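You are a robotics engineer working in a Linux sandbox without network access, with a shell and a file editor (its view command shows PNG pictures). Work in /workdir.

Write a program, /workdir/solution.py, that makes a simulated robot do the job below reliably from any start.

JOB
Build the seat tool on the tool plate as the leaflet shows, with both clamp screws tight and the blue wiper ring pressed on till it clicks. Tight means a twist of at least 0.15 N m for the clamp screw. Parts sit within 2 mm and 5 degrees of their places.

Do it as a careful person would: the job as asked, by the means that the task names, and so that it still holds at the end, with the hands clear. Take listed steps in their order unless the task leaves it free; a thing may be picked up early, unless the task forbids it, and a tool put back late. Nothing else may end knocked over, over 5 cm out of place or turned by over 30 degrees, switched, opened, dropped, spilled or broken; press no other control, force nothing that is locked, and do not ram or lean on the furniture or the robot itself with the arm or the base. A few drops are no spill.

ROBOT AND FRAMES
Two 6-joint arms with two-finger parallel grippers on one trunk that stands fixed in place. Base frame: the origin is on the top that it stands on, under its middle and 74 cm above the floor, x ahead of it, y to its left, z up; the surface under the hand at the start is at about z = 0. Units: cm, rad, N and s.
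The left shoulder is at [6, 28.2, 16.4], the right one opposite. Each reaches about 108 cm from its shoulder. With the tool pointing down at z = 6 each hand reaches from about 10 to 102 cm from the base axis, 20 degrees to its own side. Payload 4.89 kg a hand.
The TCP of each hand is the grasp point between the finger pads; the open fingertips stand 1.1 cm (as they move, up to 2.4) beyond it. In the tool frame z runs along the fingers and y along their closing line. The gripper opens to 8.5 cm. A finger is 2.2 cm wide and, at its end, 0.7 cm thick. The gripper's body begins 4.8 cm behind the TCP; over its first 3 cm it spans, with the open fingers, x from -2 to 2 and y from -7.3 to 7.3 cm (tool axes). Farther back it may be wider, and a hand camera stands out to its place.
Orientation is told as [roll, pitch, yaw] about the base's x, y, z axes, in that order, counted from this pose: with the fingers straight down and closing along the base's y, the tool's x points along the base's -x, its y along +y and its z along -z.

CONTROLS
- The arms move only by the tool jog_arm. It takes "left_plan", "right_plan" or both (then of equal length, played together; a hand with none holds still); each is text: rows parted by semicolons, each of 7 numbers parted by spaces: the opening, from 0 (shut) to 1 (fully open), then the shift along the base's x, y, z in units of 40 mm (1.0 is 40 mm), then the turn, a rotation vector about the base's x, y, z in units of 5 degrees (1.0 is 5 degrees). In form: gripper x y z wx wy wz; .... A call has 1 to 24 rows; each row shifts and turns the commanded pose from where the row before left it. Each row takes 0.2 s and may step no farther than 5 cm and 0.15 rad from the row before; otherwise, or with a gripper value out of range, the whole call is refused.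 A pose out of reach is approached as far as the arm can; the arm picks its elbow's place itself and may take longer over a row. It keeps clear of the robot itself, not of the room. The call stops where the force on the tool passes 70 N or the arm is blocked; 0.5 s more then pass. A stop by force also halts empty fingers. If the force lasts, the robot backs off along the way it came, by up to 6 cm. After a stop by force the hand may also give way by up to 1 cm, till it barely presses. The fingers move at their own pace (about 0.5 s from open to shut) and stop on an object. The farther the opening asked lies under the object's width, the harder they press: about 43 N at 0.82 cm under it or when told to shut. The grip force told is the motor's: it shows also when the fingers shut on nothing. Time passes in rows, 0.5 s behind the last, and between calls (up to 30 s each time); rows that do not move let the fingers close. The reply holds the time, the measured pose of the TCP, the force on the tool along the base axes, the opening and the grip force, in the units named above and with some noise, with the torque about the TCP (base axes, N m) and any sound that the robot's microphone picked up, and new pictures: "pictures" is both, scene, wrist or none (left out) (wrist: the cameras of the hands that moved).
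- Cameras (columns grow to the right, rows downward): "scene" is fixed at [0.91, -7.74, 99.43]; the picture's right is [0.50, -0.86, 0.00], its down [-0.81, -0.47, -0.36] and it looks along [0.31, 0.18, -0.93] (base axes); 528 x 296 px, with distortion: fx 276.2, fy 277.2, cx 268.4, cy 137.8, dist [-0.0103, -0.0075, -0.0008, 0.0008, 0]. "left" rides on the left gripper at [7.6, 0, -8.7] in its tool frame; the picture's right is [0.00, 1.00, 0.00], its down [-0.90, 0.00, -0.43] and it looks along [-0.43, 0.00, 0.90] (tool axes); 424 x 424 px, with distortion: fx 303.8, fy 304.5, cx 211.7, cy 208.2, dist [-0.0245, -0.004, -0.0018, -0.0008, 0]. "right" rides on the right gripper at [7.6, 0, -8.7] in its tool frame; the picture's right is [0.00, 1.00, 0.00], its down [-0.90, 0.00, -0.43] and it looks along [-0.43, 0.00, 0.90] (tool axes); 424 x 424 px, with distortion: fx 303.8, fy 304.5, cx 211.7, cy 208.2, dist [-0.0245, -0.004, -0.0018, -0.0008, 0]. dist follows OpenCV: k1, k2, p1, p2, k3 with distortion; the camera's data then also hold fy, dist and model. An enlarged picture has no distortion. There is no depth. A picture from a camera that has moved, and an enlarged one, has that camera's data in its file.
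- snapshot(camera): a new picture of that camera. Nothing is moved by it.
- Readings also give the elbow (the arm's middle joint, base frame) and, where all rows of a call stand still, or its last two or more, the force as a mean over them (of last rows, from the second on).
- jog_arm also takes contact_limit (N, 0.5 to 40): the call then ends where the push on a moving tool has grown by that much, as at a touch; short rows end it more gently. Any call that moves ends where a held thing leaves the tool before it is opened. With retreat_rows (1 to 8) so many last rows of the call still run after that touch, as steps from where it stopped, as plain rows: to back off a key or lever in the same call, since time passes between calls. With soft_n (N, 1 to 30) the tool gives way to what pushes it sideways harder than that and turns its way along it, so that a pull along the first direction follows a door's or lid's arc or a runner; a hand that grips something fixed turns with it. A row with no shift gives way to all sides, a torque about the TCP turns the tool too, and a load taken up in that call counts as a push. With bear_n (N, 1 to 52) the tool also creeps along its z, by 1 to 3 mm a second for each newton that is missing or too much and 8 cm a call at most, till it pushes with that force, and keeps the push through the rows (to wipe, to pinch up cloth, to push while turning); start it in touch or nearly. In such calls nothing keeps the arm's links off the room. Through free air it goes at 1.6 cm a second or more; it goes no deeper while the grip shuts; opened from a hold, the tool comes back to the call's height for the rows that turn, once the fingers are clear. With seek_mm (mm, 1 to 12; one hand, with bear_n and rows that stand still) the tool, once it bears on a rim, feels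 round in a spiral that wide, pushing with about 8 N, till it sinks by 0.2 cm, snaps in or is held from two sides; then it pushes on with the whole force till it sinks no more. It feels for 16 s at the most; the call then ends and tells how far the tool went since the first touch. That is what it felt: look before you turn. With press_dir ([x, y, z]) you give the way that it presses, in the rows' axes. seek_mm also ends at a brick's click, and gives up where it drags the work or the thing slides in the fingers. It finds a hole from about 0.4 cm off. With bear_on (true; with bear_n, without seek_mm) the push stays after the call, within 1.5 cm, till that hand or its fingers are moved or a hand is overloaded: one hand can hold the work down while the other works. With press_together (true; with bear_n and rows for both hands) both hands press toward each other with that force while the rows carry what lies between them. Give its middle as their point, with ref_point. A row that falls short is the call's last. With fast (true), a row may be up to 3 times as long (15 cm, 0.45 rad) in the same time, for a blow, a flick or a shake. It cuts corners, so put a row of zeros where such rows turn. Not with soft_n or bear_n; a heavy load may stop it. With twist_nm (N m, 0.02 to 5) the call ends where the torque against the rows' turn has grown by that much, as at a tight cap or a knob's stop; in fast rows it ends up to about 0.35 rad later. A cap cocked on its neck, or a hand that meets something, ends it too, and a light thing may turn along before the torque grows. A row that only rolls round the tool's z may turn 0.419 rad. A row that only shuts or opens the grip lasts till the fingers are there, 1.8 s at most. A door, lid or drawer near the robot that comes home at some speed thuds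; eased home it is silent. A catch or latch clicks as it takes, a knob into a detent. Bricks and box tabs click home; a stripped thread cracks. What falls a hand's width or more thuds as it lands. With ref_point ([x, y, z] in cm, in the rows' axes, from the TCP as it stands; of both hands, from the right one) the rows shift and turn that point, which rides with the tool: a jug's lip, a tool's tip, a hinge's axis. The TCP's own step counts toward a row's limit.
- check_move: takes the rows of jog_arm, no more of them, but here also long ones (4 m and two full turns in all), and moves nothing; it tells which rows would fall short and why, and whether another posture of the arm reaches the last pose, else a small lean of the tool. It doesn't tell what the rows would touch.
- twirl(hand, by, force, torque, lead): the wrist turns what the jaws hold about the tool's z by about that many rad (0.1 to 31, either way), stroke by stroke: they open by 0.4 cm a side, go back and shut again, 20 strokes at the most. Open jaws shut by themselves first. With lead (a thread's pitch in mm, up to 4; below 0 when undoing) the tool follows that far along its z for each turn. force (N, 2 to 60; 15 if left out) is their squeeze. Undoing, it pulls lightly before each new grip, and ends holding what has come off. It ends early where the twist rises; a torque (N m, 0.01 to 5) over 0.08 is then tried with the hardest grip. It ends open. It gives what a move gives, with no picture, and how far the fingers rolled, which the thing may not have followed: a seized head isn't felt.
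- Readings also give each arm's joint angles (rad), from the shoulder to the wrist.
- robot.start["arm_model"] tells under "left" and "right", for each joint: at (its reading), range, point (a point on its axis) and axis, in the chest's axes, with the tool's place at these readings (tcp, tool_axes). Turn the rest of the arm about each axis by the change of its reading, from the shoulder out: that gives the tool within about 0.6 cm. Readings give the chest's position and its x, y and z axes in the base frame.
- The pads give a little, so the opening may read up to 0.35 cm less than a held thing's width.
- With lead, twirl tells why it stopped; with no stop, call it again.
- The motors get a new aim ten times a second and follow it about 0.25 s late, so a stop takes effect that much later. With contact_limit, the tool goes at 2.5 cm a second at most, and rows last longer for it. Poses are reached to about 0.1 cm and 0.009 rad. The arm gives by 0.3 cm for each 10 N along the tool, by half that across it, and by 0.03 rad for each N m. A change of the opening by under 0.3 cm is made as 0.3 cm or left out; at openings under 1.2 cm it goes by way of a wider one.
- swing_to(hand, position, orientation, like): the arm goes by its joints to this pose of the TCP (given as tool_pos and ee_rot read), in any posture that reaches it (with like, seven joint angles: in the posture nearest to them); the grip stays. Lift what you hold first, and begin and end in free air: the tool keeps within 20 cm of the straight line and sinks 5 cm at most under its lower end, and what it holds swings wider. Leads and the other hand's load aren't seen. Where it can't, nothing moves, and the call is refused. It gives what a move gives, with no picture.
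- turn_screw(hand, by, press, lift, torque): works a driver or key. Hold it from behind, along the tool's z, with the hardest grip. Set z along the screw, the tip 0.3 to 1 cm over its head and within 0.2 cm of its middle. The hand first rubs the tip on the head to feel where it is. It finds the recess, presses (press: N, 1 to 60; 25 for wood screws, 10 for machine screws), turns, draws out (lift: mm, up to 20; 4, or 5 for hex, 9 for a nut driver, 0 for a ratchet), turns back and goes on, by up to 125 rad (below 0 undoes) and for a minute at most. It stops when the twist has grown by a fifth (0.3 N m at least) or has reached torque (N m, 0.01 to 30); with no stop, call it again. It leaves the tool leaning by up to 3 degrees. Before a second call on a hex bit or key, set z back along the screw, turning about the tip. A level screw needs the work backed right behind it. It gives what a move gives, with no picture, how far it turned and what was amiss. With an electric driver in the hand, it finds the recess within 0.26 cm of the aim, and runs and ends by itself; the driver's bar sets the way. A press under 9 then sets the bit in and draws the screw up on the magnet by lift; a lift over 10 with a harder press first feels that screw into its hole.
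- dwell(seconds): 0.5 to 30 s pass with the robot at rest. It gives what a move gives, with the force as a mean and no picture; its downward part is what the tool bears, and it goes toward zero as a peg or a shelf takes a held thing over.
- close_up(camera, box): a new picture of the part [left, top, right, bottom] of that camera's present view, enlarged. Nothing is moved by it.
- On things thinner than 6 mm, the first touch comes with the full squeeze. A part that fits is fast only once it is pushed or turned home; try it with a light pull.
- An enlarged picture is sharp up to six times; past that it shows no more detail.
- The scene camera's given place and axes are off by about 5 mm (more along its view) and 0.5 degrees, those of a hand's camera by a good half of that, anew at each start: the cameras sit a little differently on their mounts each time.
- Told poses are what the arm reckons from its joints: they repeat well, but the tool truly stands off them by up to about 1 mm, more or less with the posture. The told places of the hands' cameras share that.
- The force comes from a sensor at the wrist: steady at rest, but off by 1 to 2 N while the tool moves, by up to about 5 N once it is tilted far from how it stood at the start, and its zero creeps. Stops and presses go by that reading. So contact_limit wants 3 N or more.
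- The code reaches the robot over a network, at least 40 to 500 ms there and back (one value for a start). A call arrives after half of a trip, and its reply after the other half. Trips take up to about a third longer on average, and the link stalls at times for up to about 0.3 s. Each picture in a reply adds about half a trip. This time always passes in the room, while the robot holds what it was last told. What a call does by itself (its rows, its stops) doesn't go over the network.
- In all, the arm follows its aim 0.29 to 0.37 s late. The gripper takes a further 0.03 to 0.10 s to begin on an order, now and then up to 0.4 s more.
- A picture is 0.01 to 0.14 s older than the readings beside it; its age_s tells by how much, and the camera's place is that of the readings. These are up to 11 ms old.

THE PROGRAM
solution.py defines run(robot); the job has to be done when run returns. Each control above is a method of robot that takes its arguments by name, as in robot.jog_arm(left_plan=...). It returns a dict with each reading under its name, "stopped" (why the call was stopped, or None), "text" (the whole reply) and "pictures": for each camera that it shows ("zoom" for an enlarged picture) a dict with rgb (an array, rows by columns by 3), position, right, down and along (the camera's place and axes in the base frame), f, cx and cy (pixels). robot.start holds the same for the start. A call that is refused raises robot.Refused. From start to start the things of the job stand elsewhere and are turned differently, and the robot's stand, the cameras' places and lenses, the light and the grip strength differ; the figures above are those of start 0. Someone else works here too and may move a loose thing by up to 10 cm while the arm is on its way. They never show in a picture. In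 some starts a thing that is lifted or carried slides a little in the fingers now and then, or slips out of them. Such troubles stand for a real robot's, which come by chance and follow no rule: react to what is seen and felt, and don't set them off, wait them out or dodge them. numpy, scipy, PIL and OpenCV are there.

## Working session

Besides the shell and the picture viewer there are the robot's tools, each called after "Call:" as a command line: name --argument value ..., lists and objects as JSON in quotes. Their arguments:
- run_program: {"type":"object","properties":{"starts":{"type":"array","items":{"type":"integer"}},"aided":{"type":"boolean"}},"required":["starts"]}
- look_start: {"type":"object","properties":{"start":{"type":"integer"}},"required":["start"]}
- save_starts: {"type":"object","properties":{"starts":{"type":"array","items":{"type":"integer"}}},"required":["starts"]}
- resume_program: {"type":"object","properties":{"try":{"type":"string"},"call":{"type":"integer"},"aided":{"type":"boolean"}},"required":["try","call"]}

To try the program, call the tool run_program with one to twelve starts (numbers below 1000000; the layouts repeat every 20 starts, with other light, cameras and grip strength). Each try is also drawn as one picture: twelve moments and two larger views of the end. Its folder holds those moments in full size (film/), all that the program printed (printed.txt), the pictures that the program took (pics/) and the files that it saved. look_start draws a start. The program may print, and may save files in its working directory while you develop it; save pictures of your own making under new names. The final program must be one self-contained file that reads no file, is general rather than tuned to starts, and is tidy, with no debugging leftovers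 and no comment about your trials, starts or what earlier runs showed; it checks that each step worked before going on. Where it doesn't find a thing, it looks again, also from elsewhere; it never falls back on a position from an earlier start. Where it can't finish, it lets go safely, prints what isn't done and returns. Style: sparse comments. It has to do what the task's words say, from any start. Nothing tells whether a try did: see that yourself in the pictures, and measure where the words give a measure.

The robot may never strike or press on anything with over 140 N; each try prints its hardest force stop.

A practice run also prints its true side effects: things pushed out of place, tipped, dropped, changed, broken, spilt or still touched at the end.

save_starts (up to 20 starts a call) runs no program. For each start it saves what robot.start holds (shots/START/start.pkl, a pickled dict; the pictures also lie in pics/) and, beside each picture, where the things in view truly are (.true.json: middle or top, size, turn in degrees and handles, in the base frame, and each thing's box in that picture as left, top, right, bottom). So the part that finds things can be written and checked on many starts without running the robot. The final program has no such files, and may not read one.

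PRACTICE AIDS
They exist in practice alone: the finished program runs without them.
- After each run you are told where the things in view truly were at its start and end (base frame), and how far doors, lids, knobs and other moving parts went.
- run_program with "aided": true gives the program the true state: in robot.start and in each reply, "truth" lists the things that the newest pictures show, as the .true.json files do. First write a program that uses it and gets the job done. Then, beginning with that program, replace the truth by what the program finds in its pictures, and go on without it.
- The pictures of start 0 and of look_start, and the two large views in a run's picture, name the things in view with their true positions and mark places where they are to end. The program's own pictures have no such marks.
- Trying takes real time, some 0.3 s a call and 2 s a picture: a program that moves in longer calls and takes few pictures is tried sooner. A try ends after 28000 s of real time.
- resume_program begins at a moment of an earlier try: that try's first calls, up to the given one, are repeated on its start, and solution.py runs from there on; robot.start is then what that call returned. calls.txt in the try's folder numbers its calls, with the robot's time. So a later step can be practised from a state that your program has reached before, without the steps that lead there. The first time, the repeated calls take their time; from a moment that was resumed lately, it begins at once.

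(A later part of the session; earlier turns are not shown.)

```bash
cd /workdir; ls dev runs | head -100; cat dev/job.py
```

```text
dev:
base.py
cal006.pkl
cs006.pkl
debug.py
dims.py
e1.py
e10.py
e11.py
e12.py
e2.py
e3.py
e3lib.py
e4.py
e5.py
e6.py
e7.py
e8.py
e9.py
f1.py
f2.py
f3.py
final_a.py
job.py
job_v1.py
job_v2.py
job_v3.py
meas.py
mk.sh
motion.py
motion_v2.py
motion_v3.py
off.py
ov.py
prof.py
s1.py
s2.py
sheet.py
stats.py
t1.py
t2.py
t3.py
vision.py
vision_v2.py
vision_v3.py
vt.py

runs:
002_start0
003_start0
004_start0
005_start0
006_start0
007_start0
008_start0
009_start0
010_start0
011_start0
012_start0
013_start0
014_start0
015_start0
016_start0
017_start0
018_start0
019_start0
020_start0
021_start0
022_start0
023_start1
023_start11
023_start15
023_start9
024_start1
024_start11
024_start15
024_start9
025_start10
025_start12
025_start13
025_start14
025_start16
025_start2
025_start3
025_start4
025_start5
025_start6
025_start7
025_start8
026_start17
026_start18
026_start19
026_start20
026_start21
026_start22
026_start26
026_start30
026_start31
026_start32
026_start34


# ---------------------------------------------------------------- things

class Thing:
    """Something in the room; its place is told in the frame of what it stands on."""

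    def __init__(self, name, shape, place, base=None):
        self.name, self.shape, self.place, self.base = name, shape, place, base
        self.known = base is not None

    @property
    def pose(self):
        return self.base.pose @ self.place if self.base else self.place

    @property
    def corners(self):
        return self.pose(self.shape.corners)

    def put(self, pose, base=None):
        self.place, self.base, self.known = base.pose.inverse() @ pose if base else pose, base, True

    def near(self, pose):
        return np.linalg.norm((self.pose.p - pose.p)[:2]) < 2.5


class Hold(NamedTuple):
    """A part's width between the fingers, and the fingertips' height over its foot when they point
    along it and across it. A hold by its wall lies aside of its middle."""
    width: float
    tips: float
    waist: float
    aside: float = 0.0


SPARE_HOLDS = {CLAMP: [Hold(1.16, 0.25, 0.25, 2.27)], SCREW: [Hold(1.25, 2.22, 1.5)],
               MANDREL: [Hold(2.75, 5.9, 3.9)], PIN: [Hold(1.38, 2.0, 2.0)]}


class Part(Thing):
    """Its foot ends at seat on the plate, and may first meet something at mouth over that.
    A match over sure tells it from an empty place."""

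    def __init__(self, name, shape, tray, home, hold, seat, mouth, push, sure=0.5):
        super().__init__(name, shape, Pose(home), tray)
        self.tray, self.home, self.seat = tray, self.place, Pose(seat)
        self.hold = Hold(*hold)
        self.holds = [self.hold] + SPARE_HOLDS.get(shape, [])
        self.mouth, self.push, self.sure = mouth, push, sure
        self.soft, self.flat = shape is WIPER, shape.height < shape.radius
        self.best_match, self.tried = 0.0, []

    @property
    def width(self):
        return self.hold.width

    def approach(self, hand):
        """The side from which the fingers slide over the part."""
        axis, across = self.pose.axis if self.pose.tilt < CROSSWISE else UP, hand.R[:, 1]
        return unit(axis - across * (axis @ across))

    def held_well(self, grip):
        """Whether the part can be brought to its seat as it is held."""
        return self.hold == self.holds[0] and grip.tilt < (ASKEW if self.flat else CROSSWISE)

    def held_at(self, gap, force):
        return force > 0.5 if self.soft else force > 10 and gap > 0.4 * self.width

    def held_shape(self, gap):
        return Stretched(self.shape, [1, gap / (2 * self.shape.radius), 1]) if self.soft else self.shape


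LEAD = 0.125 / (2 * math.pi)
SCREWED_DOWN = 2.14
TWIST = 0.22
SHORT_STROKE = 1.25
SQUASHED = 3.15
CROSSWISE = 1.0
ASKEW = 0.15
CROWDED = 6.0
LOOSE = [1, 1, 1, 0.3, 0.3, 0.3]


class Job:
    def __init__(self, robot):
        self.left, self.right = Arm(robot, "left"), Arm(robot, "right")
        self.arm, self.troubles = self.right, (Trouble, robot.Refused)
        self.plate = Thing("tool plate", PLATE, Pose([26, 0, 0]))
        dark, light = Thing("bush tray", TRAY, Pose([26, 21, 0])), Thing("mandrel tray", TRAY, Pose([26, -21, 0]))
        self.bush = Part("guide bush", BUSH, dark, (5.2, 3.6, 0.5), (4.0, 2.7, 3.7), (0, 0, 0.8), 2.0, 12)
        self.clamp = Part("oval clamp", CLAMP, dark, (-2.8, -3.4, 1.3), (5.7, 0.05, 0.9), (0, 0, 3.3), 2.5, 12)
        self.screws = [Part(f"{nth} clamp screw", SCREW, dark, (5.2, y, 0.5), (1.25, 2.22, 2.4),
                            (x, 0, 2.77), 1.55, 6, 0.56)
                       for nth, x, y in (("first", SCREW_X, -1.2), ("second", -SCREW_X, -4.8))]
        self.wiper = Part("wiper ring", WIPER, light, (-4, -3.4, 0.5), (4.28, 0.1, 0.5), (0, 0, 5.18), 0.62, 4, 0.64)
        self.mandrel = Part("seat mandrel", MANDREL, light, (-4, 3.4, 0.5), (3.52, 5.9, 6.6), (0, 0, 0.6), 5.6, 12)
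        self.pin = Part("pilot pin", PIN, light, (4, 3.4, 0.5), (0.7, 3.9, 4.75), (0, 0, 6.4), 2.0, 6)
        self.ring = Part("setting ring", RING, light, (4, -3.4, 1.2), (3.32, 0.15, 0.4), (0, 0, 7.58), 5.05, 8, 0.68)
        holders = [(dark, -4.4, 4.0, 0.45, 0.8, 4.2), (dark, 5.2, -1.2, 0.53, 0.8, 1.63),
                   (dark, 5.2, -4.8, 0.53, 0.8, 1.63), (dark, -2.8, -3.4, 0, 1.78, 1.5),
                   (light, -4, 3.4, 1.53, 1.8, 1.4), (light, 4, 3.4, 0.84, 1.1, 1.4),
                   (light, 4, -3.4, 0, 1.13, 1.1), (light, -4, -3.4, 0, 1.34, 1.0)]
        self.bases = [self.plate, dark, light]
        self.things = [*self.bases, self.bush, self.clamp, *self.screws, self.wiper, self.mandrel,
                       self.pin, self.ring, Thing("hex key", KEY, Pose([-4.4, 4.0, 0.5]), dark)]
        self.things += [Thing("holder", sleeve(*size), Pose([x, y, 0.5]), tray) for tray, x, y, *size in holders]
        self.steps = [(self.take_over, self.right),
                      *[(self.install, part) for part in (self.bush, self.clamp, *self.screws)],
                      (self.tighten, None), (self.take_over, self.left),
                      *[(self.install, part) for part in (self.wiper, self.mandrel, self.pin, self.ring)]]

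    def standing(self, but=None):
        return [thing for thing in self.things if thing.known and (thing.base or thing).known and thing is not but]

    def laden(self, base):
        """The shape of a tray or the plate with what stands on it."""
        on_it = [thing for thing in self.things if thing.base is base]
        return Group([(base.shape, Pose())] + [(thing.shape, thing.place) for thing in on_it],
                     period=math.pi if base is self.plate else 2 * math.pi)

    def among(self, part, pose):
        """The shape of a part at pose, as far as its neighbours leave it in sight."""
        near = [thing for thing in self.standing(part)
                if np.linalg.norm((thing.pose.p - pose.p)[:2]) < thing.shape.radius + part.shape.radius + 4]
        return Group([(part.shape, Pose())], [(thing.shape, pose.inverse() @ thing.pose) for thing in near],
                     part.shape.period)

    def seat(self, part):
        return self.plate.pose @ part.seat

    def back(self):
        """Where the work ends; the leaflet stands somewhere behind that, leaning away."""
        return max(base.corners[:, 0].max() for base in self.bases if base.known)

    # ------------------------------------------------------------ getting about

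    def travel(self, goal):
        """Goes to goal by way of a height at which nothing is in the way, and comes down with care."""
        arm = self.arm
        points = np.concatenate([thing.corners for thing in self.standing()] + [[np.zeros(3)]])
        boxes = hand_boxes(arm.gap if arm.load else max(arm.gap, arm.opening))
        if arm.load:
            corners = arm.grip(arm.load.shape.corners)
            boxes = np.concatenate([boxes, [[corners.min(0), corners.max(0)]]])
        height = min(arm.pose.p[2], goal.p[2]) if max(arm.pose.tilt, goal.tilt) < 0.45 else 20.0
        while height < 30:
            ends = [pose.shifted(UP * max(0.0, height - pose.p[2])) for pose in (arm.pose, goal)]
            if all(room(pose, boxes, points) > 1.2 for pose in arm.between(*ends, 1.5, 0.2)):
                break
            height += 1.0
        top = min(14.0, max(height, arm.pose.p[2]))
        arm.move(goal.shifted(UP * max(0.0, top - goal.p[2])), max(height, top))
        if top > goal.p[2] and not arm.feel(goal, 10):
            raise Trouble(f"something is in the way of the {arm.side} hand")

    def first_in_reach(self, poses):
        for pose in poses:
            if self.arm.reaches(*self.arm.way(pose, 20)):
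                return pose
        raise Trouble(f"the {self.arm.side} arm cannot reach the place")

    def yaws(self, first=None):
        first = -1.5 * self.arm.sign if first is None else first
        return first + self.arm.sign * 0.35 * np.array([0, -1, 1, -2, 2, 3, 4, -3, 5, -4, 6, 7])

    def hover(self, point, height, ahead, yaw=None):
        poses = (over(point, yaw, height, ahead) for yaw in self.yaws(yaw))
        try:
            self.travel(self.first_in_reach(poses))
        except Blocked:
            self.travel(self.first_in_reach(poses))

    def bother(self, hand, part, approach=UP):
        """How ill a pose suits the wrist, and how close the hand comes to other things on its way there."""
        if self.arm.leans_badly(hand):
            return math.inf
        boxes = hand_boxes(part.width + 0.9)
        way = [hand.shifted(approach * min(back, 4) + UP * max(0, back - 4)) for back in (0, 2, 4, 7, 10)]
        frees = [min(room(pose, boxes, thing.corners) for pose in way) for thing in self.standing(part)
                 if np.linalg.norm((thing.pose.p - hand.p)[:2]) < thing.shape.radius + 12 + 15 * hand.tilt]
        x, _, z = hand(np.concatenate([box_corners(box) for box in boxes[6:]])).T
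        frees.append(z.min() - 0.8)
        return (0.25 * abs(wrap(hand.yaw + 1.5 * self.arm.sign)) + 0.3 * max(0.0, (x - 0.5 * z).max() - self.back())
                + sum(1.8 - min(2 * free, 0.5 + free, 1.8) + CROWDED * (free < 0.03) for free in frees))

    def handiest(self, options):
        """Of pairs of a cost and a pose, the cheapest pose that is in reach."""
        ranked = sorted(options, key=lambda option: option[0])[:60]
        return self.first_in_reach(pose for cost, pose in ranked if cost < math.inf)

    # ------------------------------------------------------------ looking

    def search(self, base, near):
        """Finds a tray or the plate near where it is thought to be, or else farther off."""
        arm, shape = self.arm, self.laden(base)
        for yaw, ahead, reach in ((1.5, -4, near), (0.6, -4, near), (2.4, -4, 1.5 * near), (1.0, 4, 1.5 * near)):
            self.hover(base.pose.p, 36, ahead, -yaw * arm.sign)
            view = arm.look(base.pose.p, 0.8 * reach + shape.radius)
            match, pose = locate(view, shape, base.pose, reach, math.pi, [0.5, 0.5, 0.2, 0, 0, 0.1], 3.5, 8)
            if match > 0.4:
                return base.put(Pose(pose.p * [1, 1, 0], pose.R))
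        raise Trouble(f"the {base.name} is not to be seen")

    def take_over(self, arm):
        """Parks the other arm, and learns from the plate how this arm's camera sits."""
        self.arm, other = arm, self.left if arm is self.right else self.right
        for each in (arm, other):
            each.rise(40 if each.pose.p[0] > 45 else 22)
        other.stand_by()
        if arm.pose.p[2] < 50:
            arm.stand_by()
        other.park()
        arm.stand_by()
        self.search(self.plate, 15)
        self.learn_mount()

    def learn_mount(self):
        arm, middle, sightings = self.arm, self.plate.pose([0, 0, PLATE.height]), []
        shape = self.among(self.plate, self.plate.pose)
        for swing, pitch, offset in ((1.1, 0, (0, 0, 18)), (0, 0, (4, 4, 24)), (0, 0.4, (4, 0, 16)),
                                     (-1.1, 0, (0, 0, 18))):
            yaws = self.yaws(arm.facing(middle) - swing * arm.sign)
            self.travel(self.first_in_reach(Pose(middle + aimed(yaw) @ offset, aimed(yaw, pitch)) for yaw in yaws))
            view = arm.look(middle, 9.5)
            match, pose = ranked(locate(view, shape, self.plate.pose.shifted(UP * z), 1.5, 0.06,
                                        [0.5, 0.5, 0.5, 0.01, 0.01, 0.05], keep=3) for z in (-0.7, 0, 0.7))[0]
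            if match < 0.5:
                raise Trouble("the plate is no longer where it was")
            sightings.append((view, fit([view], shape, pose, [1, 1, 1, 0.05, 0.05, 0.05])))
        mount, pose, error = calibrate(sightings)
        if error > 0.12:
            raise Trouble("the views of the plate do not agree")
        arm.mount = mount
        self.plate.put(pose)

    def sight(self, part, near, reach, spread=None):
        """The match and pose of a part within reach of near, from where the hand is."""
        view = self.arm.look(near(part.shape.middle), part.shape.half + 0.7 * reach + 0.3)
        return locate(view, self.among(part, near), near, reach, 0.1 * reach, spread)

    def check_plate(self, point, height, ahead, yaw=None):
        """Looks down on a point of the plate, and finds the plate anew if it has been moved."""
        for _ in range(3):
            self.hover(self.plate.pose(point), height, ahead, yaw)
            view = self.arm.look(self.plate.pose(point), 7)
            match, pose = locate(view, self.laden(self.plate), self.plate.pose, 0.8, 0.04, [0.3, 0.3, 0, 0, 0, 0.03])
            if match > 0.45:
                return self.plate.put(pose)
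            self.search(self.plate, 13)
        raise Trouble("the plate is not to be seen")

    def check_grip(self):
        """Measures how the part sits in the fingers, where it may have slid."""
        arm, hand = self.arm, self.arm.pose
        shape, near = arm.load.held_shape(arm.gap), hand @ arm.grip
        view = arm.look(near(shape.middle), shape.half + 1.0, past_load=False)
        ahead, across, up = hand.R.T

        def attempt(poses, reach, axes, doubt):
            spread = [0.1 + doubt, 0.08, 0.03 + 4 * doubt, 0.012, 0.01 + doubt, 0.04 * bool(shape.period)]
            return fits([view], shape, scan(view, shape, poses, reach, axes), spread, 4.0, hand.R)[0]

        firm = attempt([near], 0.16, (ahead, across), 0)
        slid = attempt([near.shifted(across * y) for y in np.arange(-0.12, 0.13, 0.04)], 1.5, (ahead, up), 0.06)
        match, pose = slid if slid[0] > firm[0] + 0.06 else firm
        if match < 0.45:
            pads = hand([0, 0, -1.5])
            swung = attempt([near.turned(turn(across * angle), pads) for angle in np.arange(-0.6, 0.61, 0.05)],
                            1.5, (ahead, up), 0.1)
            match, pose = swung if swung[0] > match + 0.1 else (match, pose)
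        if match < 0.3:
            raise Trouble(f"the {arm.load.name} is not to be seen in the fingers")
        arm.grip = hand.inverse() @ pose

    def seated(self, part, slack=1):
< truncated lines 377-515 >
...l in turns:
            hand = self.grasp_pose(part, pose, frame @ aimed(yaw, pitch, roll))
            tried = sum((old.R * hand.R).sum() > 2.9 and np.linalg.norm(old.p - hand.p) < 1 for old in part.tried)
            cost = (self.bother(hand, part, part.approach(hand)) + abs(pitch) + 3 * abs(hand.R[2, 1])
                    + 1.2 * tried + 2 * (abs(roll) > ASKEW))
            yield 3.5 + 0.2 * (cost + 2 * hand.tilt) if abs(pitch) > CROSSWISE else cost, hand

    def choose_grasp(self, part):
        """Settles the hand's turn and the part's hold; a spare hold serves only to get it out of a corner."""
        options = {}
        for hold in part.holds[:1] if part.base is part.tray else part.holds:
            part.hold = hold
            options[hold] = [(cost + 2.5 * part.holds.index(hold), hand) for cost, hand in self.grasps(part)]
        part.hold = min(options, key=lambda hold: min(cost for cost, _ in options[hold]))
        self.arm.opening = part.width + 0.9
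        hand = self.handiest(options[part.hold])
        if part.base is None:
            part.tried.append(hand)
        return hand.R

    def take(self, part):
        arm = self.arm
        arm.fingers(OPEN)
        self.find(part)
        R = self.choose_grasp(part)
        goal = self.grasp_pose(part, part.pose, R)
        approach = part.approach(goal)
        proud = ((part.corners - goal([0, 0, -fingertip(part.width)])) @ approach).max()
        self.travel(goal.shifted(approach * (proud + 1.3)))
        match, pose = self.sight(part, part.pose, 0.5)
        if match < part.sure - 0.15 - 0.1 * (part.base is None):
            raise Trouble(f"the {part.name} is no longer where it was")
        part.put(pose, part.base)
        goal = self.grasp_pose(part, pose, R)
        if not arm.feel(goal, 8):
            if (arm.pose.p - goal.p) @ approach > 0.3:
                raise Trouble(f"something is in the way of the {part.name}")
            goal = arm.pose.shifted(approach * 0.15)
        arm.settle(goal)
        arm.fingers(SQUASHED if part.soft else 0)
        grip = arm.pose.inverse() @ pose
        if part.held_well(grip) and not part.soft and abs(arm.gap - part.width) > 0.3:
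            arm.fingers(part.width + 0.9)
            raise Trouble(f"the fingers have missed the {part.name}")
        axis = unit(grip.axis * [1, abs(grip.axis[1]) > ASKEW, 1])
        R = righting(grip.axis, axis) @ grip.R if part.shape.period else righting(UP, axis)
        arm.load, arm.grip = part, Pose([grip.p[0], -part.hold.aside, grip.p[2]], R)
        part.base, part.known = None, False
        arm.check_load()
        if part.soft:
            # The ring gives as it leaves its boss, and the fingers need time to follow.
            arm.move(goal.shifted(UP * 1.3), step=0.1)
        if not arm.feel(goal.shifted(UP * 2.5), 15):
            raise Trouble(f"the {part.name} does not come up")
        arm.check_load()

    def set_down(self):
        """Puts the part on a clear spot of the table; if it is held crosswise, so that it can be taken aslant."""
        arm, part, grip = self.arm, self.arm.load, self.arm.grip
        crosswise = grip.tilt > CROSSWISE and not part.flat
        level = righting(grip.axis, unit(grip.axis * [1, 1, 0])) if crosswise else grip.R.T
        points = np.concatenate([thing.corners for thing in self.standing()])
        options = []
        for x, y, yaw in product(np.arange(10, self.back() + 4, 3), range(0, 43, 6), np.arange(0, 2 * math.pi, 0.5)):
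            hand = Pose([x, -y * arm.sign, 0], aimed(yaw) @ level)
            hand = hand.shifted(-UP * (hand @ grip)(part.shape.corners)[:, 2].min())
            pose = hand @ grip
            clear = min(np.linalg.norm(points[:, :2] - point[:2], axis=1).min() for point in (pose.p, hand.p))
            if clear > part.shape.radius + 3 and math.hypot(x, y) > 18:
                heading = math.atan2(pose.axis[1], pose.axis[0])
                hands = [hand] + [self.grasp_pose(part, pose, aimed(heading, 0.52 * pose.tilt))] * crosswise
                cost = sum(min(self.bother(hand, part) + 0.2 * arm.stretch(hand), 5 * CROWDED) for hand in hands)
                options.append((cost - 0.1 * min(clear, 8), hands))
        options = [hands for _, hands in sorted(options, key=lambda option: option[0])[:150]]
        for hands in options + [hands[:1] for hands in options]:
            if all(arm.reaches(*arm.way(hand, 20)) for hand in hands[::-1]):
                self.travel(hands[0].shifted(UP * 2))
                arm.feel(hands[0].shifted(-UP * (0.1 if part.soft else 1.5)), 5, 0.2)
                return self.let_go()
        raise Trouble(f"there is no room to put down the {part.name}")

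    def let_go(self):
        """Opens the fingers a little and draws them off the part."""
        arm, part = self.arm, self.arm.load
        part.put(arm.pose @ arm.grip)
        arm.load = None
        arm.fingers(max(part.width, arm.gap) + 0.9)
        arm.feel(arm.pose.shifted(UP * (part.shape.height - part.hold.tips + 1.3)), 10)

    # ------------------------------------------------------------ fitting

    def hand_for(self, part, yaw, height):
        """The hand's pose that holds the part upright at a height over its seat, at a yaw from the plate's."""
        return self.seat(part) @ Pose(UP * height, yaw=yaw) @ self.arm.grip.inverse()

    def seat_yaw(self, part):
        step = part.shape.period or math.pi / 16
        hands = [self.hand_for(part, yaw, 0) for yaw in np.arange(0, 2 * math.pi, step)]
        hand = self.handiest((self.bother(hand, part), hand) for hand in hands)
        return step * hands.index(hand)

    def offer(self, part):
        """Carries the part to just over its seat, and tells its yaw there."""
        arm = self.arm
        above = self.hand_for(part, self.seat_yaw(part), part.mouth + 2.5)
        self.check_plate(part.seat.p, above.p[2] + above.tilt, 6, above.yaw)
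        self.check_grip()
        yaw = self.seat_yaw(part)
        self.travel(self.hand_for(part, yaw, part.mouth + 1.3))
        self.check_grip()
        arm.settle(self.hand_for(part, yaw, part.mouth + 0.3), arm.grip.p)
        return yaw

    def short_by(self, part):
        return (self.arm.pose @ self.arm.grip).p[2] - self.seat(part).p[2]

    def insert(self, part):
        arm = self.arm
        goal = self.hand_for(part, self.offer(part), -0.9)
        arm.feel(goal, part.push, 0.3)
        if self.short_by(part) > 0.4:
            arm.jog(STILL * 3, bear_n=part.push + 2, seek_mm=4, press_dir=[0, 0, -1])
            arm.feel(arm.pose.shifted(UP * (goal.p[2] - arm.pose.p[2])), part.push, 0.3)
        if self.short_by(part) > 0.4 or self.short_by(part) < -0.75:
            arm.feel(arm.pose.shifted(UP * (part.mouth + 1.3 - self.short_by(part))), 20)
            raise Trouble(f"the {part.name} does not go into its seat")
        self.let_go()

    def lay_wiper(self, part):
        """Lets the squashed ring spring back over the bush's neck, the fingers low beside it."""
        arm = self.arm
        hand = self.hand_for(part, self.offer(part), 0)
        neck = self.bush.pose.p[2] + BUSH.height
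        arm.feel(Pose([*hand.p[:2], neck + 0.12 + fingertip(SQUASHED)], hand.R), part.push, 0.1)
        arm.check_load()
        arm.load = None
        part.put(self.seat(part))
        for opening, tips in ((3.5, 0.1), (3.85, -0.05), (4.2, -0.2), (4.55, -0.3)):
            arm.fingers(opening)
            arm.feel(Pose([*hand.p[:2], neck + tips + fingertip(opening)], hand.R), part.push, 0.1)
        arm.fingers(5.4)
        arm.move(arm.pose.shifted(UP * 2.5), step=1.0)

    def press_wiper(self, part):
        """Presses the ring home with both fingertips, if need be at another place."""
        arm = self.arm
        for yaw in (1.5, 0.3, 2.4):
            arm.opening = 2.8
            point = self.seat(part)([0, 0, WIPER.height + fingertip(2.8)])
            goal = self.first_in_reach(Pose(point, yaw=yaw) for yaw in self.yaws(-yaw * arm.sign))
            self.travel(goal.shifted(UP * 2))
            arm.settle(goal.shifted(UP * 1.0))
            arm.feel(goal.shifted(-UP * 1.4), 38, 0.1)
            arm.move(goal.shifted(UP * 1.5))
            if any("snap" in sound or "click" in sound for sound in arm.sounds):
                return
        raise Trouble("the wiper ring has not clicked")

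    def install(self, part):
        """Takes a part from wherever it is and fits it, going on from where an earlier go ended."""
        arm, slack = self.arm, 4 if part.soft else 1
        if arm.load or not (part.near(self.seat(part)) and self.seated(part, slack)):
            if not arm.load:
                self.take(part)
            if not part.held_well(arm.grip):
                self.set_down()
                raise Trouble(f"the {part.name} cannot be fitted as it was picked up")
            arm.sounds = []
            (self.lay_wiper if part.soft else self.insert)(part)
            if not self.seated(part, slack):
                raise Trouble(f"the {part.name} is not at its seat")
        if part.soft:
            self.press_wiper(part)
            if not self.seated(part):
                raise Trouble(f"the {part.name} is not pressed home")

    # ------------------------------------------------------------ screws

    def measure_screws(self):
        """Looks at the screws from the side, and tells how high their feet stand."""
        arm, facing = self.arm, self.arm.facing(self.plate.pose.p)
        arm.opening = OPEN
        self.check_plate([0, 0, 4], 11, 2, facing + wrap(self.plate.pose.yaw + math.pi / 2 - facing, math.pi))
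        for screw in self.screws:
            near = self.plate.pose @ Pose(np.r_[screw.seat.p[:2], 2.45])
            guesses = [near.shifted(UP * z) for z in np.arange(-0.4, 0.41, 0.1)]
            view = arm.look(near([0, 0, 2.5]), 1.5)
            match, seen = fits([view], self.among(screw, near), guesses, [0.015, 0.015, 0.2, 0, 0, 0])[0]
            if match < 0.35:
                raise Trouble(f"the {screw.name} is not to be seen in its hole")
            screw.put(seen, self.plate)
        return np.array([screw.place.p[2] for screw in self.screws])

    def reach_screw(self, screw, span):
        """Sets the fingers round a screw's head, and tells how far they can turn it from there.

        They come down, and make their short strokes, side-on to the bush, which they would else graze."""
        arm = self.arm
        arm.opening = 1.65
        point = screw.pose([0, 0, 2.45 + fingertip(screw.width)])
        facing = arm.facing(point)
        side_on = wrap(self.plate.pose.yaw - facing, math.pi)
        side_ons = [side_on, side_on - math.copysign(math.pi, side_on)]
        spans = (span, 0.75 * span) if span > SHORT_STROKE else ()
        strokes = [(span, slide * (2.7 - span / 2)) for span, slide in product(spans, (0, 1, -1))]
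        for span, middle in strokes + [(SHORT_STROKE, side_on) for side_on in side_ons]:
            side_on = min(side_ons, key=lambda side_on: abs(side_on - middle))
            goal, back = Pose(point, yaw=facing + side_on), middle + span / 2 - side_on
            if arm.can(arm.rows(arm.way(goal, 12), 15.0, 0.8) + rolling(back, 0.7) + rolling(-span, 0.7)):
                self.travel(goal.shifted(UP * 2))
                arm.settle(goal.shifted(UP * 1.0))
                if not arm.feel(goal, 6):
                    raise Trouble(f"the fingers do not go round the {screw.name}")
                arm.settle(goal)
                return point, back, span
        raise Trouble(f"the {screw.name} is out of reach")

    def turn_screw(self, screw, angle, span, step):
        """Turns a screw in by up to angle, and tells in which stroke its twist rose, if in any."""
        arm = self.arm
        point, back, span = self.reach_screw(screw, min(span, angle))
        lowest, strokes = point[2] + SCREWED_DOWN - screw.place.p[2], math.ceil(angle / span)
        for stroke in range(1, strokes + 1):
            arm.jog(rolling(back) + [(point - arm.pose.p, np.zeros(3))] + STILL)
            back, arm.opening = angle / strokes, 0
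            arm.jog(STILL + rolling(-back, step) + STILL, twist_nm=TWIST)
            stopped, gap = arm.reply["stopped"], arm.gap
            arm.fingers(1.65)
            if abs(gap - screw.width) > 0.3:
                raise Trouble(f"the fingers have missed the {screw.name}")
            if stopped:
                break
            point[2] = max(lowest, point[2] - LEAD * back)
        arm.move(arm.pose.shifted(UP * 2), step=1.0)
        return stroke if "torque grew" in (stopped or "") else math.inf

    def tighten(self, _):
        """Runs both screws down evenly, since one alone would cock the clamp, and then tightens them in turn."""
        heights = self.measure_screws()
        for _ in range(3):
            for screw, height in zip(self.screws, heights):
                if height > SCREWED_DOWN + 0.08:
                    self.turn_screw(screw, (height - SCREWED_DOWN - 0.03) / LEAD, 5.4, 0.41)
            heights = self.measure_screws()
            if heights.max() < SCREWED_DOWN + 0.12:
                break
        else:
            raise Trouble("the clamp screws do not run down")
        order = [self.screws[i] for i in np.argsort(-heights)]
        for lap in range(5):
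            strokes = [self.turn_screw(screw, 8 * SHORT_STROKE, SHORT_STROKE, 0.1) for screw in order]
            if lap and max(strokes) <= 2:
                break
        else:
            raise Trouble("the clamp screws do not come tight")
        if abs(self.measure_screws() - SCREWED_DOWN).max() > 0.15:
            raise Trouble("the clamp screws are not evenly down")

    # ------------------------------------------------------------ the whole

    def persist(self, step, subject):
        """Has several goes at a step; a part that will not go in is put down and taken afresh."""
        for go in range(1, 13):
            try:
                if go > 1:
                    self.arm.feel(self.arm.pose.shifted(UP * max(0.0, 15 - self.arm.pose.p[2])), 20)
                if self.arm.load and go % 3 == 1:
                    self.set_down()
                return step(subject)
            except self.troubles as trouble:
                last = trouble
        raise last

    def build(self):
        while self.steps:
            self.persist(*self.steps[0])
            self.steps.pop(0)

    def finish(self):
        if self.arm.load:
            self.set_down()
        self.arm.rise(25)


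def run(robot):
    job = Job(robot)
    for stage in (job.build, job.finish):
        try:
            stage()
        except job.troubles as trouble:
            print("Trouble:", trouble)
    left = [f"fitting the {subject.name}" if subject else "tightening the clamp screws"
            for step, subject in job.steps if step != job.take_over]
    print("Not done: " + ", ".join(left) if left else "The seat tool is built.")
```

```bash
cd /workdir; cat dev/motion.py; cat dev/f3.py; cat dev/mk.sh
```

```text
# ---------------------------------------------------------------- arms

class Trouble(Exception):
    """A step that did not work."""


class Blocked(Trouble):
    """A move that fell short."""


OPEN = 8.5
STILL = [(np.zeros(3), np.zeros(3))]


def fingertip(gap):
    """How far the fingertips stand beyond the TCP at this opening."""
    return 1.1 + math.sqrt(5.75 ** 2 - (3.7 - (OPEN - gap) / 2) ** 2) - 4.4


def aimed(yaw, pitch=0.0, roll=0.0):
    return Rotation.from_euler("xyz", [roll, pitch, yaw]).as_matrix()


def finger_boxes(gap):
    """Pads, links and knuckles as boxes (low corner, high corner) in the hand's frame."""
    y, z = gap / 2, -fingertip(gap)
    boxes = np.array([[(-1.1, y, z), (1.1, y + 0.75, z + 3.8)],
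                      [(-1.0, y + 0.7, z + 1.5), (1.0, y + 1.8, z + 4.0)],
                      [(-1.5, y + 0.7, z + 4.0), (1.5, y + 2.6, 4.8)]])
    return np.concatenate([boxes, np.sort(boxes * [1, -1, 1], axis=1)])


def hand_boxes(gap):
    """The fingers, their outer links, the palm, the wrist and the camera."""
    y = np.linspace(gap / 2 + 3.05, 6.8, 4)
    links = [[(-1.4, -max(y[i:i + 2]), 4 + 2 * i), (1.4, max(y[i:i + 2]), 6 + 2 * i)] for i in range(3)]
    return np.concatenate([finger_boxes(gap), links, [[(-2, -gap / 2 - 1.5, 4.8), (2, gap / 2 + 1.5, 8)],
                                                      [(-4, -4.5, 7.8), (4, 4.5, 30)],
                                                      [(-10.5, -2.5, 6.5), (0, 2.5, 12)]]])


def box_corners(box):
    return np.array([[box[i, 0], box[j, 1], box[k, 2]] for i, j, k in np.ndindex(2, 2, 2)])


def room(hand, boxes, points):
    """The least distance from the points to the boxes, which ride with the hand."""
    local = hand.inverse()(points)[:, None]
    return np.linalg.norm(np.maximum(np.maximum(boxes[:, 0] - local, local - boxes[:, 1]), 0), axis=2).min()


class Arm:
    """One arm. Its pose is unturned with the fingers down, closing along y, the camera towards -x."""

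    def __init__(self, robot, side):
        self.robot, self.side = robot, side
        self.sign = 1 if side == "left" else -1
        self.base = np.array(robot.start["arm_model"][side]["point"][0][:2])
        self.reply, self.opening, self.sounds = robot.start, OPEN, []
        self.lens = robot.start["pictures"][side]
        self.mount = Pose()
        self.rig = self.pose.inverse() @ View(self.lens, self.mount).told
        self.load, self.grip = None, None

    def reading(self, name):
        return self.reply[f"{self.side}_{name}"]

    @property
    def pose(self):
        return Pose(self.reading("tool_pos"), Rotation.from_euler("xyz", self.reading("ee_rot")).as_matrix())

    @property
    def gap(self):
        return self.reading("finger_gap")

    def facing(self, point):
        """The yaw at which the wrist is in the middle of its range, with the hand over point."""
        out = np.asarray(point)[:2] - self.base
        return math.atan2(out[1], out[0]) + self.sign * math.asin(min(1.0, 13.3 / np.linalg.norm(out)))

    def leans_badly(self, hand):
        """Whether the wrist would come low, or near the leaflet, which stands behind the work."""
        return hand.tilt > 1.0 or max(hand.axis[0], hand.axis[:2] @ unit(self.base - hand.p[:2])) > 0.42

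    def stretch(self, hand):
        """How far the wrist comes towards the end of its reach, or towards the trunk."""
        wrist = hand([0, 0, 27])
        return max(0.0, np.linalg.norm(wrist[:2] - self.base) - 75, 23 - wrist[0])

    def plan(self, rows):
        return {f"{self.side}_plan": ";".join(
            " ".join(f"{v:.5f}" for v in (self.opening / OPEN, *shift / 4, *np.degrees(spin) / 5))
            for shift, spin in rows)}

    def between(self, start, goal, step, spin):
        """Poses from start to goal that turn the way that the wrist has room for."""
        yaws = [self.facing(pose.p) + wrap(pose.yaw - self.facing(pose.p)) for pose in (start, goal)]
        first, last = (turn(-UP * pose.yaw) @ pose.R for pose in (start, goal))
        lean = rotvec(last @ first.T)
        angle = abs(yaws[1] - yaws[0]) + np.linalg.norm(lean)
        n = max(1, math.ceil(np.linalg.norm(goal.p - start.p) / step), math.ceil(angle / spin))
        return [Pose(start.p + t * (goal.p - start.p),
                     turn(UP * (yaws[0] + t * (yaws[1] - yaws[0]))) @ turn(t * lean) @ first)
                for t in np.linspace(0, 1, n + 1)]

    def rows(self, goals, step, spin=0.14):
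        legs = [self.between(a, b, step, spin) for a, b in zip([self.pose] + goals, goals)]
        return [(b.p - a.p, rotvec(b.R @ a.R.T)) for leg in legs for a, b in zip(leg, leg[1:])]

    def jog(self, rows, **options):
        """Plays the rows and tells whether all of them ran."""
        for first in range(0, len(rows), 24):
            self.reply = self.robot.jog_arm(**self.plan(rows[first:first + 24]), **options)
            self.sounds += [line for line in self.reply["text"].split("\n") if line.startswith("heard")]
            if self.reply["stopped"] or "out of reach" in self.reply["text"]:
                return False
        return True

    def grip_gave(self):
        """Whether the last call ended only because the squeeze fell off."""
        if "left the tool" not in (self.reply["stopped"] or ""):
            return False
        self.jog(STILL)
        self.check_load()
        return True

    def check_load(self):
        if self.load and not self.load.held_at(self.gap, self.reading("grasp_force")):
            lost, self.load = self.load, None
            lost.place = self.pose @ self.grip
            raise Trouble(f"the {lost.name} is not in the fingers")

    def way(self, goal, height):
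        """Up to height, across, and down to goal."""
        over = [pose.shifted(UP * max(0.0, height - pose.p[2])) for pose in (self.pose, goal)]
        return [pose for pose, end in zip(over, (self.pose, goal)) if pose.p[2] > end.p[2]] + [goal]

    def move(self, goal, height=0.0, step=3.0):
        for _ in range(4):
            if self.jog(self.rows(self.way(goal, height), step) + STILL):
                return self.check_load()
            if not self.grip_gave():
                break
        raise Blocked(f"the {self.side} arm could not move as planned")

    def settle(self, goal, point=(0, 0, 0), within=0.035):
        """Brings the hand to goal as nearly as the joints allow, judged at a point that rides with it."""
        for _ in range(5):
            off = goal(point) - self.pose(point)
            if np.linalg.norm(off * [1, 1, 0.4]) < within and abs(wrap(goal.yaw - self.pose.yaw)) < 0.006:
                break
            self.move(goal)

    def feel(self, goal, limit, step=0.5):
        """Moves gently towards goal and tells whether it got there without a touch."""
        for _ in range(4):
            if self.jog(self.rows([goal], step), contact_limit=limit):
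                return True
            if not self.grip_gave():
                break
        return False

    def can(self, rows):
        return len(rows) <= 24 and "every row is in reach" in self.robot.check_move(**self.plan(rows))["text"]

    def reaches(self, *goals):
        return self.can(self.rows(list(goals), 15.0, 0.8))

    def fingers(self, opening):
        self.opening = min(OPEN, opening)
        self.jog(STILL * 2)

    def look(self, point, half, past_load=True):
        """An enlarged picture of what lies within half of point."""
        hand = self.pose
        local = (hand @ self.rig @ self.mount).inverse()(point)
        size = self.lens["rgb"].shape[0]
        side = int(np.clip(2 * half * self.lens["f"] / local[2], size / 6, size))
        middle = local[:2] / local[2] * self.lens["f"] + [self.lens["cx"], self.lens["cy"]]
        left, top = (int(np.clip(v - side / 2, 0, size - side)) for v in middle)
        reply = self.robot.close_up(camera=self.side, box=[left, top, left + side, top + side])
        view = View(reply["pictures"]["zoom"], self.mount)
        for box in finger_boxes(self.gap - 0.1):
            view.cover(hand(box_corners(box)))
        if self.load and past_load:
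            view.cover((hand @ self.grip)(self.load.shape.corners))
        return view

    def rise(self, height=40.0):
        self.move(self.pose.shifted(UP * max(0.0, height - self.pose.p[2])))

    def stand_by(self):
        if self.pose.p[2] > 50:
            self.move(Pose([30, self.sign * 22, 60], yaw=-0.3 * self.sign))
        self.rise(22)
        self.move(Pose([36, self.sign * 25, 40], yaw=-0.5 * self.sign))

    def park(self):
        """Folds the arm up high, its shoulder turned away from the trays."""
        self.move(Pose([30, self.sign * 22, 60], yaw=-0.3 * self.sign))
        self.move(Pose([17, self.sign * 17, 66], aimed(-0.3 * self.sign, 0.2)))


def rolling(angle, step=0.41):
    n = max(1, math.ceil(abs(angle) / step))
    return [(np.zeros(3), UP * angle / n)] * n


def over(point, yaw, height, ahead):
    """The hand's pose at a height, that far ahead of point; at 7.6 the camera is right over it."""
    R = aimed(yaw)
    return Pose(np.r_[point[:2], height] + ahead * R[:, 0], R)


def calibrate(sightings):
    """The camera's mount and the plate's pose, from the plate as seen from several sides."""
    marks = np.array([[x, y, PLATE.height] for x in (-7, 0, 7) for y in (-4.5, 4.5)])
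    seen = [view.project(pose(marks)) for view, pose in sightings]
    first = sightings[0][1]

    def solved(x):
        return Pose(x[:3], turn(x[3:6])), Pose(x[6:9], yaw=x[9])

    def misses(x):
        mount, plate = solved(x)
        off = [(view.project(plate(marks), view.told @ mount) - pixels).ravel() / view.scale(plate.p)
               for (view, _), pixels in zip(sightings, seen)]
        return np.concatenate([np.concatenate(off) / 0.03, x[:3] / 0.4, x[3:6] / 0.008, x[8:9] / 0.04])
    result = least_squares(misses, np.r_[np.zeros(6), first.p[:2], 0, first.yaw], x_scale="jac")
    return (*solved(result.x), 0.03 * abs(result.fun[:-7]).max())
# after the build: load each screw in small steps and log twist against its true angle
def run(robot):
    spy=Spy(robot); job=Job(spy); job.build(); job.finish(); job.take_over(job.right); arm=job.arm
    for screw in job.screws:
        point,back,span=job.reach_screw(screw,SHORT_STROKE)
        def yaw():
            return min((np.linalg.norm(np.array(t['centre'])[:2]-point[:2]),t['yaw']) for t in spy.truth if 'screw' in t['name'])[1]
        for sign in (-1,1):
            z=arm.reading('moment')[2]; y0=yaw(); arm.fingers(0); out=[]
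            for k in range(14):
                arm.jog(rolling(sign*.02)+STILL*2); m=arm.reading('moment')[2]-z; out.append('%.2f/%g'%(m,yaw()-y0))
                if abs(m)>.21: break
            print(screw.name,'tighten' if sign<0 else 'undo',' '.join(out))
            arm.fingers(1.65); arm.jog(rolling(-sign*.02*(k+1))+STILL)
        arm.rise(16)
#!/bin/sh
# usage: mk.sh [extra files]   (practice build);  mk.sh final
cd /workdir/dev
if [ "$1" = final ]; then cat vision.py motion.py job.py > ../solution.py; else cat vision.py motion.py job.py debug.py "$@" > ../solution.py; fi
python -m py_compile ../solution.py && rm -rf ../__pycache__
```

```bash
cd /workdir; cat dev/debug.py; grep -n "turn_screw" runs/035_start18/log.txt | head -100; cat runs/035_start18/printed.txt | tail -20
```

```text
# ================= practice only
import sys, time, pickle, os, functools
_N=[0]; _VERB=[1]; _T={}; _SPY=[None]; _OV=[1]
def fmt(p): return '[%.2f %.2f %.2f y%.1f t%.1f]'%(*p.p,math.degrees(p.yaw),math.degrees(p.tilt))
def _f(x):
    if isinstance(x,Pose): return fmt(x)
    if isinstance(x,float): return '%.2f'%x
    if isinstance(x,np.ndarray): return str(np.round(x,2))
    if isinstance(x,Thing): return x.name
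    if isinstance(x,Arm): return x.side
    if isinstance(x,(tuple,list)): return '('+' '.join(_f(y) for y in x)+')'
    return str(x)
_LOG=open('log.txt','w')
def say(*a):
    print(*[_f(x) for x in a],file=_LOG,flush=True)
    if str(a[0]).startswith(('  !!','END','>>')): print(*[_f(x) for x in a],flush=True)
_SEEN={}
def note_truth(n,truth):
    for t in truth:
        c=np.array(t['centre']); old=_SEEN.setdefault(t['name'],[])
        yw=t['yaw'] if any(k in t['name'] for k in('key','tray','plate','leaf')) else 0
        if not any(np.linalg.norm(c-o)<.35 and abs(t.get('tilt',0)-ot)<6 and abs(yw-oy)<1.5 for o,ot,oy in old[-2 if 'screw' in t['name'] else -1:]):
            say('        T#%d'%n,t['name'],c,'turn',t.get('yaw'),'tilt',t.get('tilt')); old.append((c,t.get('tilt',0),yw))
def extra(r): return ' | '.join(l for l in r['text'].split('\n') if not l.startswith(('left_','right_','chest','time:','head pan')) and 'joints allow' not in l)
def show(view,shape,pose,tag):
    if not _OV[0]: return
    I=(255*(view.rgb/255.)**0.8).astype(np.uint8); I[view.free==0]=I[view.free==0]*.7
    if pose is not None:
        for u in view.outline(shape,pose)[1]:
            if abs(u).max()<2000: cv2.circle(I,tuple(int(v) for v in np.round(u*16)),10,(255,0,255),-1,cv2.LINE_AA,4)
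    cv2.putText(I,'%d %s'%(_N[0],tag),(4,14),0,.45,(0,255,0))
    os.makedirs('ov',exist_ok=True); cv2.imwrite('ov/%03d.png'%_N[0],I[...,::-1]); _N[0]+=1
class Spy:
    def __init__(s,r): s._r=r; s.start=r.start; s.Refused=r.Refused; s.n=0; s.t=0; s.truth=[]; _SPY[0]=s
    def __getattr__(s,name):
        def f(**k):
            r=getattr(s._r,name)(**k); s.n+=1; s.t=r.get('time',s.t)
            if r.get('truth'): s.truth=r['truth']; note_truth(s.n,s.truth)
            if name not in('close_up','snapshot','check_move'):
                h='left' if 'left_plan' in k or k.get('hand')=='left' else 'right'
                opt={a:b for a,b in k.items() if not a.endswith('_plan') and a!='hand'}
                e=extra(r)
                if _VERB[0] and (e or r['stopped'] or (opt and _VERB[0]>1)) or 'heard' in e:
                    print('      #%d t%.0f'%(s.n,r['time']),*['%s=%s'%o for o in opt.items()],r[h+'_tool_pos'],'F',r[h+'_wrist_force'],'Mz',r[h+'_moment'][2],'gap',r[h+'_finger_gap'],r[h+'_grasp_force'],(e or r['stopped'] or '').replace('the force on the tool changed by as much as was asked','touch').split('; the commanded')[0][:300],'THUD' if 'thud' in e else '',file=_LOG,flush=True)
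            return r
        return f
def truth_near(shape,pose):
    c=pose([0,0,shape.height/2]); best=None
    for t in _SPY[0].truth:
        d=np.array(t['centre'])-c
        if abs(t['size'][2]-shape.height)<.25 and (best is None or np.linalg.norm(d)<np.linalg.norm(best[0])): best=d,t
    return '' if best is None else 'true-est %s tilt %s'%(np.round(best[0],2),best[1]['tilt'])
_CTX=['']; _bf=fits
def fits(views,shape,guesses,spread,*more):
    r=_bf(views,shape,guesses,spread,*more); view=views[-1]
    if not r: return r
    m,p=r[0]
    if _CTX[-1]=='hunt' and m<.3 or _CTX[-1]=='confirm' and len(guesses)==1: return r
    say('    ov%d %s'%(_N[0],_CTX[-1]),'m',m,p,truth_near(shape,p)); show(view,shape,p,'%s %.2f'%(_CTX[-1],m)); return r
_cal=calibrate
def calibrate(s):
    r=_cal(s); say('    mount',r[0].p,rotvec(r[0].R)*1000,r[1],r[2]); return r
def _wrap(name,loud):
    g=getattr(Job,name)
    def f(self,*a,**k):
        _CTX.append(name)
        if loud: say('#%d t%.0f'%(_SPY[0].n,_SPY[0].t),name,*a); _keep(self)
        try: r=g(self,*a,**k)
        except Trouble as e:
            if not getattr(e,'told',0): e.told=1; say('  !! #%d'%_SPY[0].n,name,e)
            raise
        finally: _CTX.pop()
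        if name=='check_grip': say('    grip',self.arm.grip,np.degrees(self.arm.grip.axis[:2]),self.arm.gap)
        if name in('measure_screws','turn_screw','seated','confirm','seat_yaw'): say('   ',name,'->',r)
        if name=='confirm' and r: say('    found',a[0].pose,truth_near(a[0].shape,a[0].pose))
        if name=='choose_grasp': say('    grasp',Pose(R=r))
        return r
    setattr(Job,name,f)
def _keep(job):
    os.makedirs('st',exist_ok=True)
    P=lambda p: None if p is None else (p.p,p.R); ix=lambda t: None if t is None else job.things.index(t)
    pickle.dump(dict(start=job.left.robot.start,things=[(P(t.place),ix(t.base),t.known) for t in job.things],steps=len(job.steps),arm=job.arm and job.arm.side,
        arms=[(P(a.mount),a.opening,ix(a.load),P(a.grip)) for a in(job.left,job.right)]),open('st/%d.pkl'%_SPY[0].n,'wb'))
def resumed(robot,run,call):
    import glob
    st=pickle.load(open(glob.glob(f'/workdir/runs/{run}*/st/{call}.pkl')[0],'rb')); s=Spy(robot); s.start=st['start']; job=Job(s)
    P=lambda p: None if p is None else Pose(*p); T=lambda i: None if i is None else job.things[i]
    for t,(p,b,k) in zip(job.things,st['things']): t.place,t.base,t.known=P(p),T(b),k
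    s.n=call; r=s.dwell(seconds=.5); job.steps=job.steps[-st['steps']:]; job.arm=st['arm'] and getattr(job,st['arm'])
    for a,(m,o,l,g) in zip((job.left,job.right),st['arms']): a.mount,a.opening,a.load,a.grip,a.reply=P(m),o,T(l),P(g),r
    return job
for _n in dir(Job):
    if _n in 'take_over install tighten take insert lay_wiper press_wiper turn_screw set_down hunt'.split(): _wrap(_n,1)
    elif _n in 'search learn_mount find check_plate check_grip seated measure_screws choose_grasp offer let_go reach_screw confirm seat_yaw'.split(): _wrap(_n,0)
_run=run
def run(robot):
    _run(Spy(robot)); say('END #%d t%.0f cpu %.0f'%(_SPY[0].n,_SPY[0].t,time.process_time()))
136:#162 t201 turn_screw first clamp screw 25.72 5.40 0.41
137:    turn_screw -> inf
138:#187 t262 turn_screw second clamp screw 28.24 5.40 0.41
140:    turn_screw -> inf
146:#226 t341 turn_screw second clamp screw 10.00 1.25 0.10
148:    turn_screw -> 5
149:#253 t393 turn_screw first clamp screw 10.00 1.25 0.10
151:    turn_screw -> 5
152:#282 t447 turn_screw second clamp screw 10.00 1.25 0.10
154:    turn_screw -> 1
155:#297 t466 turn_screw first clamp screw 10.00 1.25 0.10
157:    turn_screw -> 1
first clamp screw tighten 0.08/-1 0.10/-2 0.02/-3 0.02/-5 0.03/-6 0.16/-7 0.03/-8 0.01/-10 0.07/-11 0.05/-13 0.08/-14 0.10/-15 0.04/-17 0.07/-17
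first clamp screw undo -0.06/2 -0.04/4 0.00/5 0.03/7 0.04/8 0.01/9 0.02/10 -0.01/12 -0.03/13 -0.04/14 0.01/15 -0.02/16 -0.04/17 0.03/18
second clamp screw tighten 0.15/0 0.17/0 0.13/0 0.12/0 0.11/0 0.15/0 0.11/0 0.12/0 0.07/0 0.11/0 0.09/0 0.08/0 0.09/0 0.08/0
second clamp screw undo 0.05/0 0.06/0 0.05/0 0.06/0 0.11/0 0.08/0 0.15/0 0.11/0 0.05/0 -0.01/0 -0.02/0 -0.08/0 -0.12/0 -0.13/0
```

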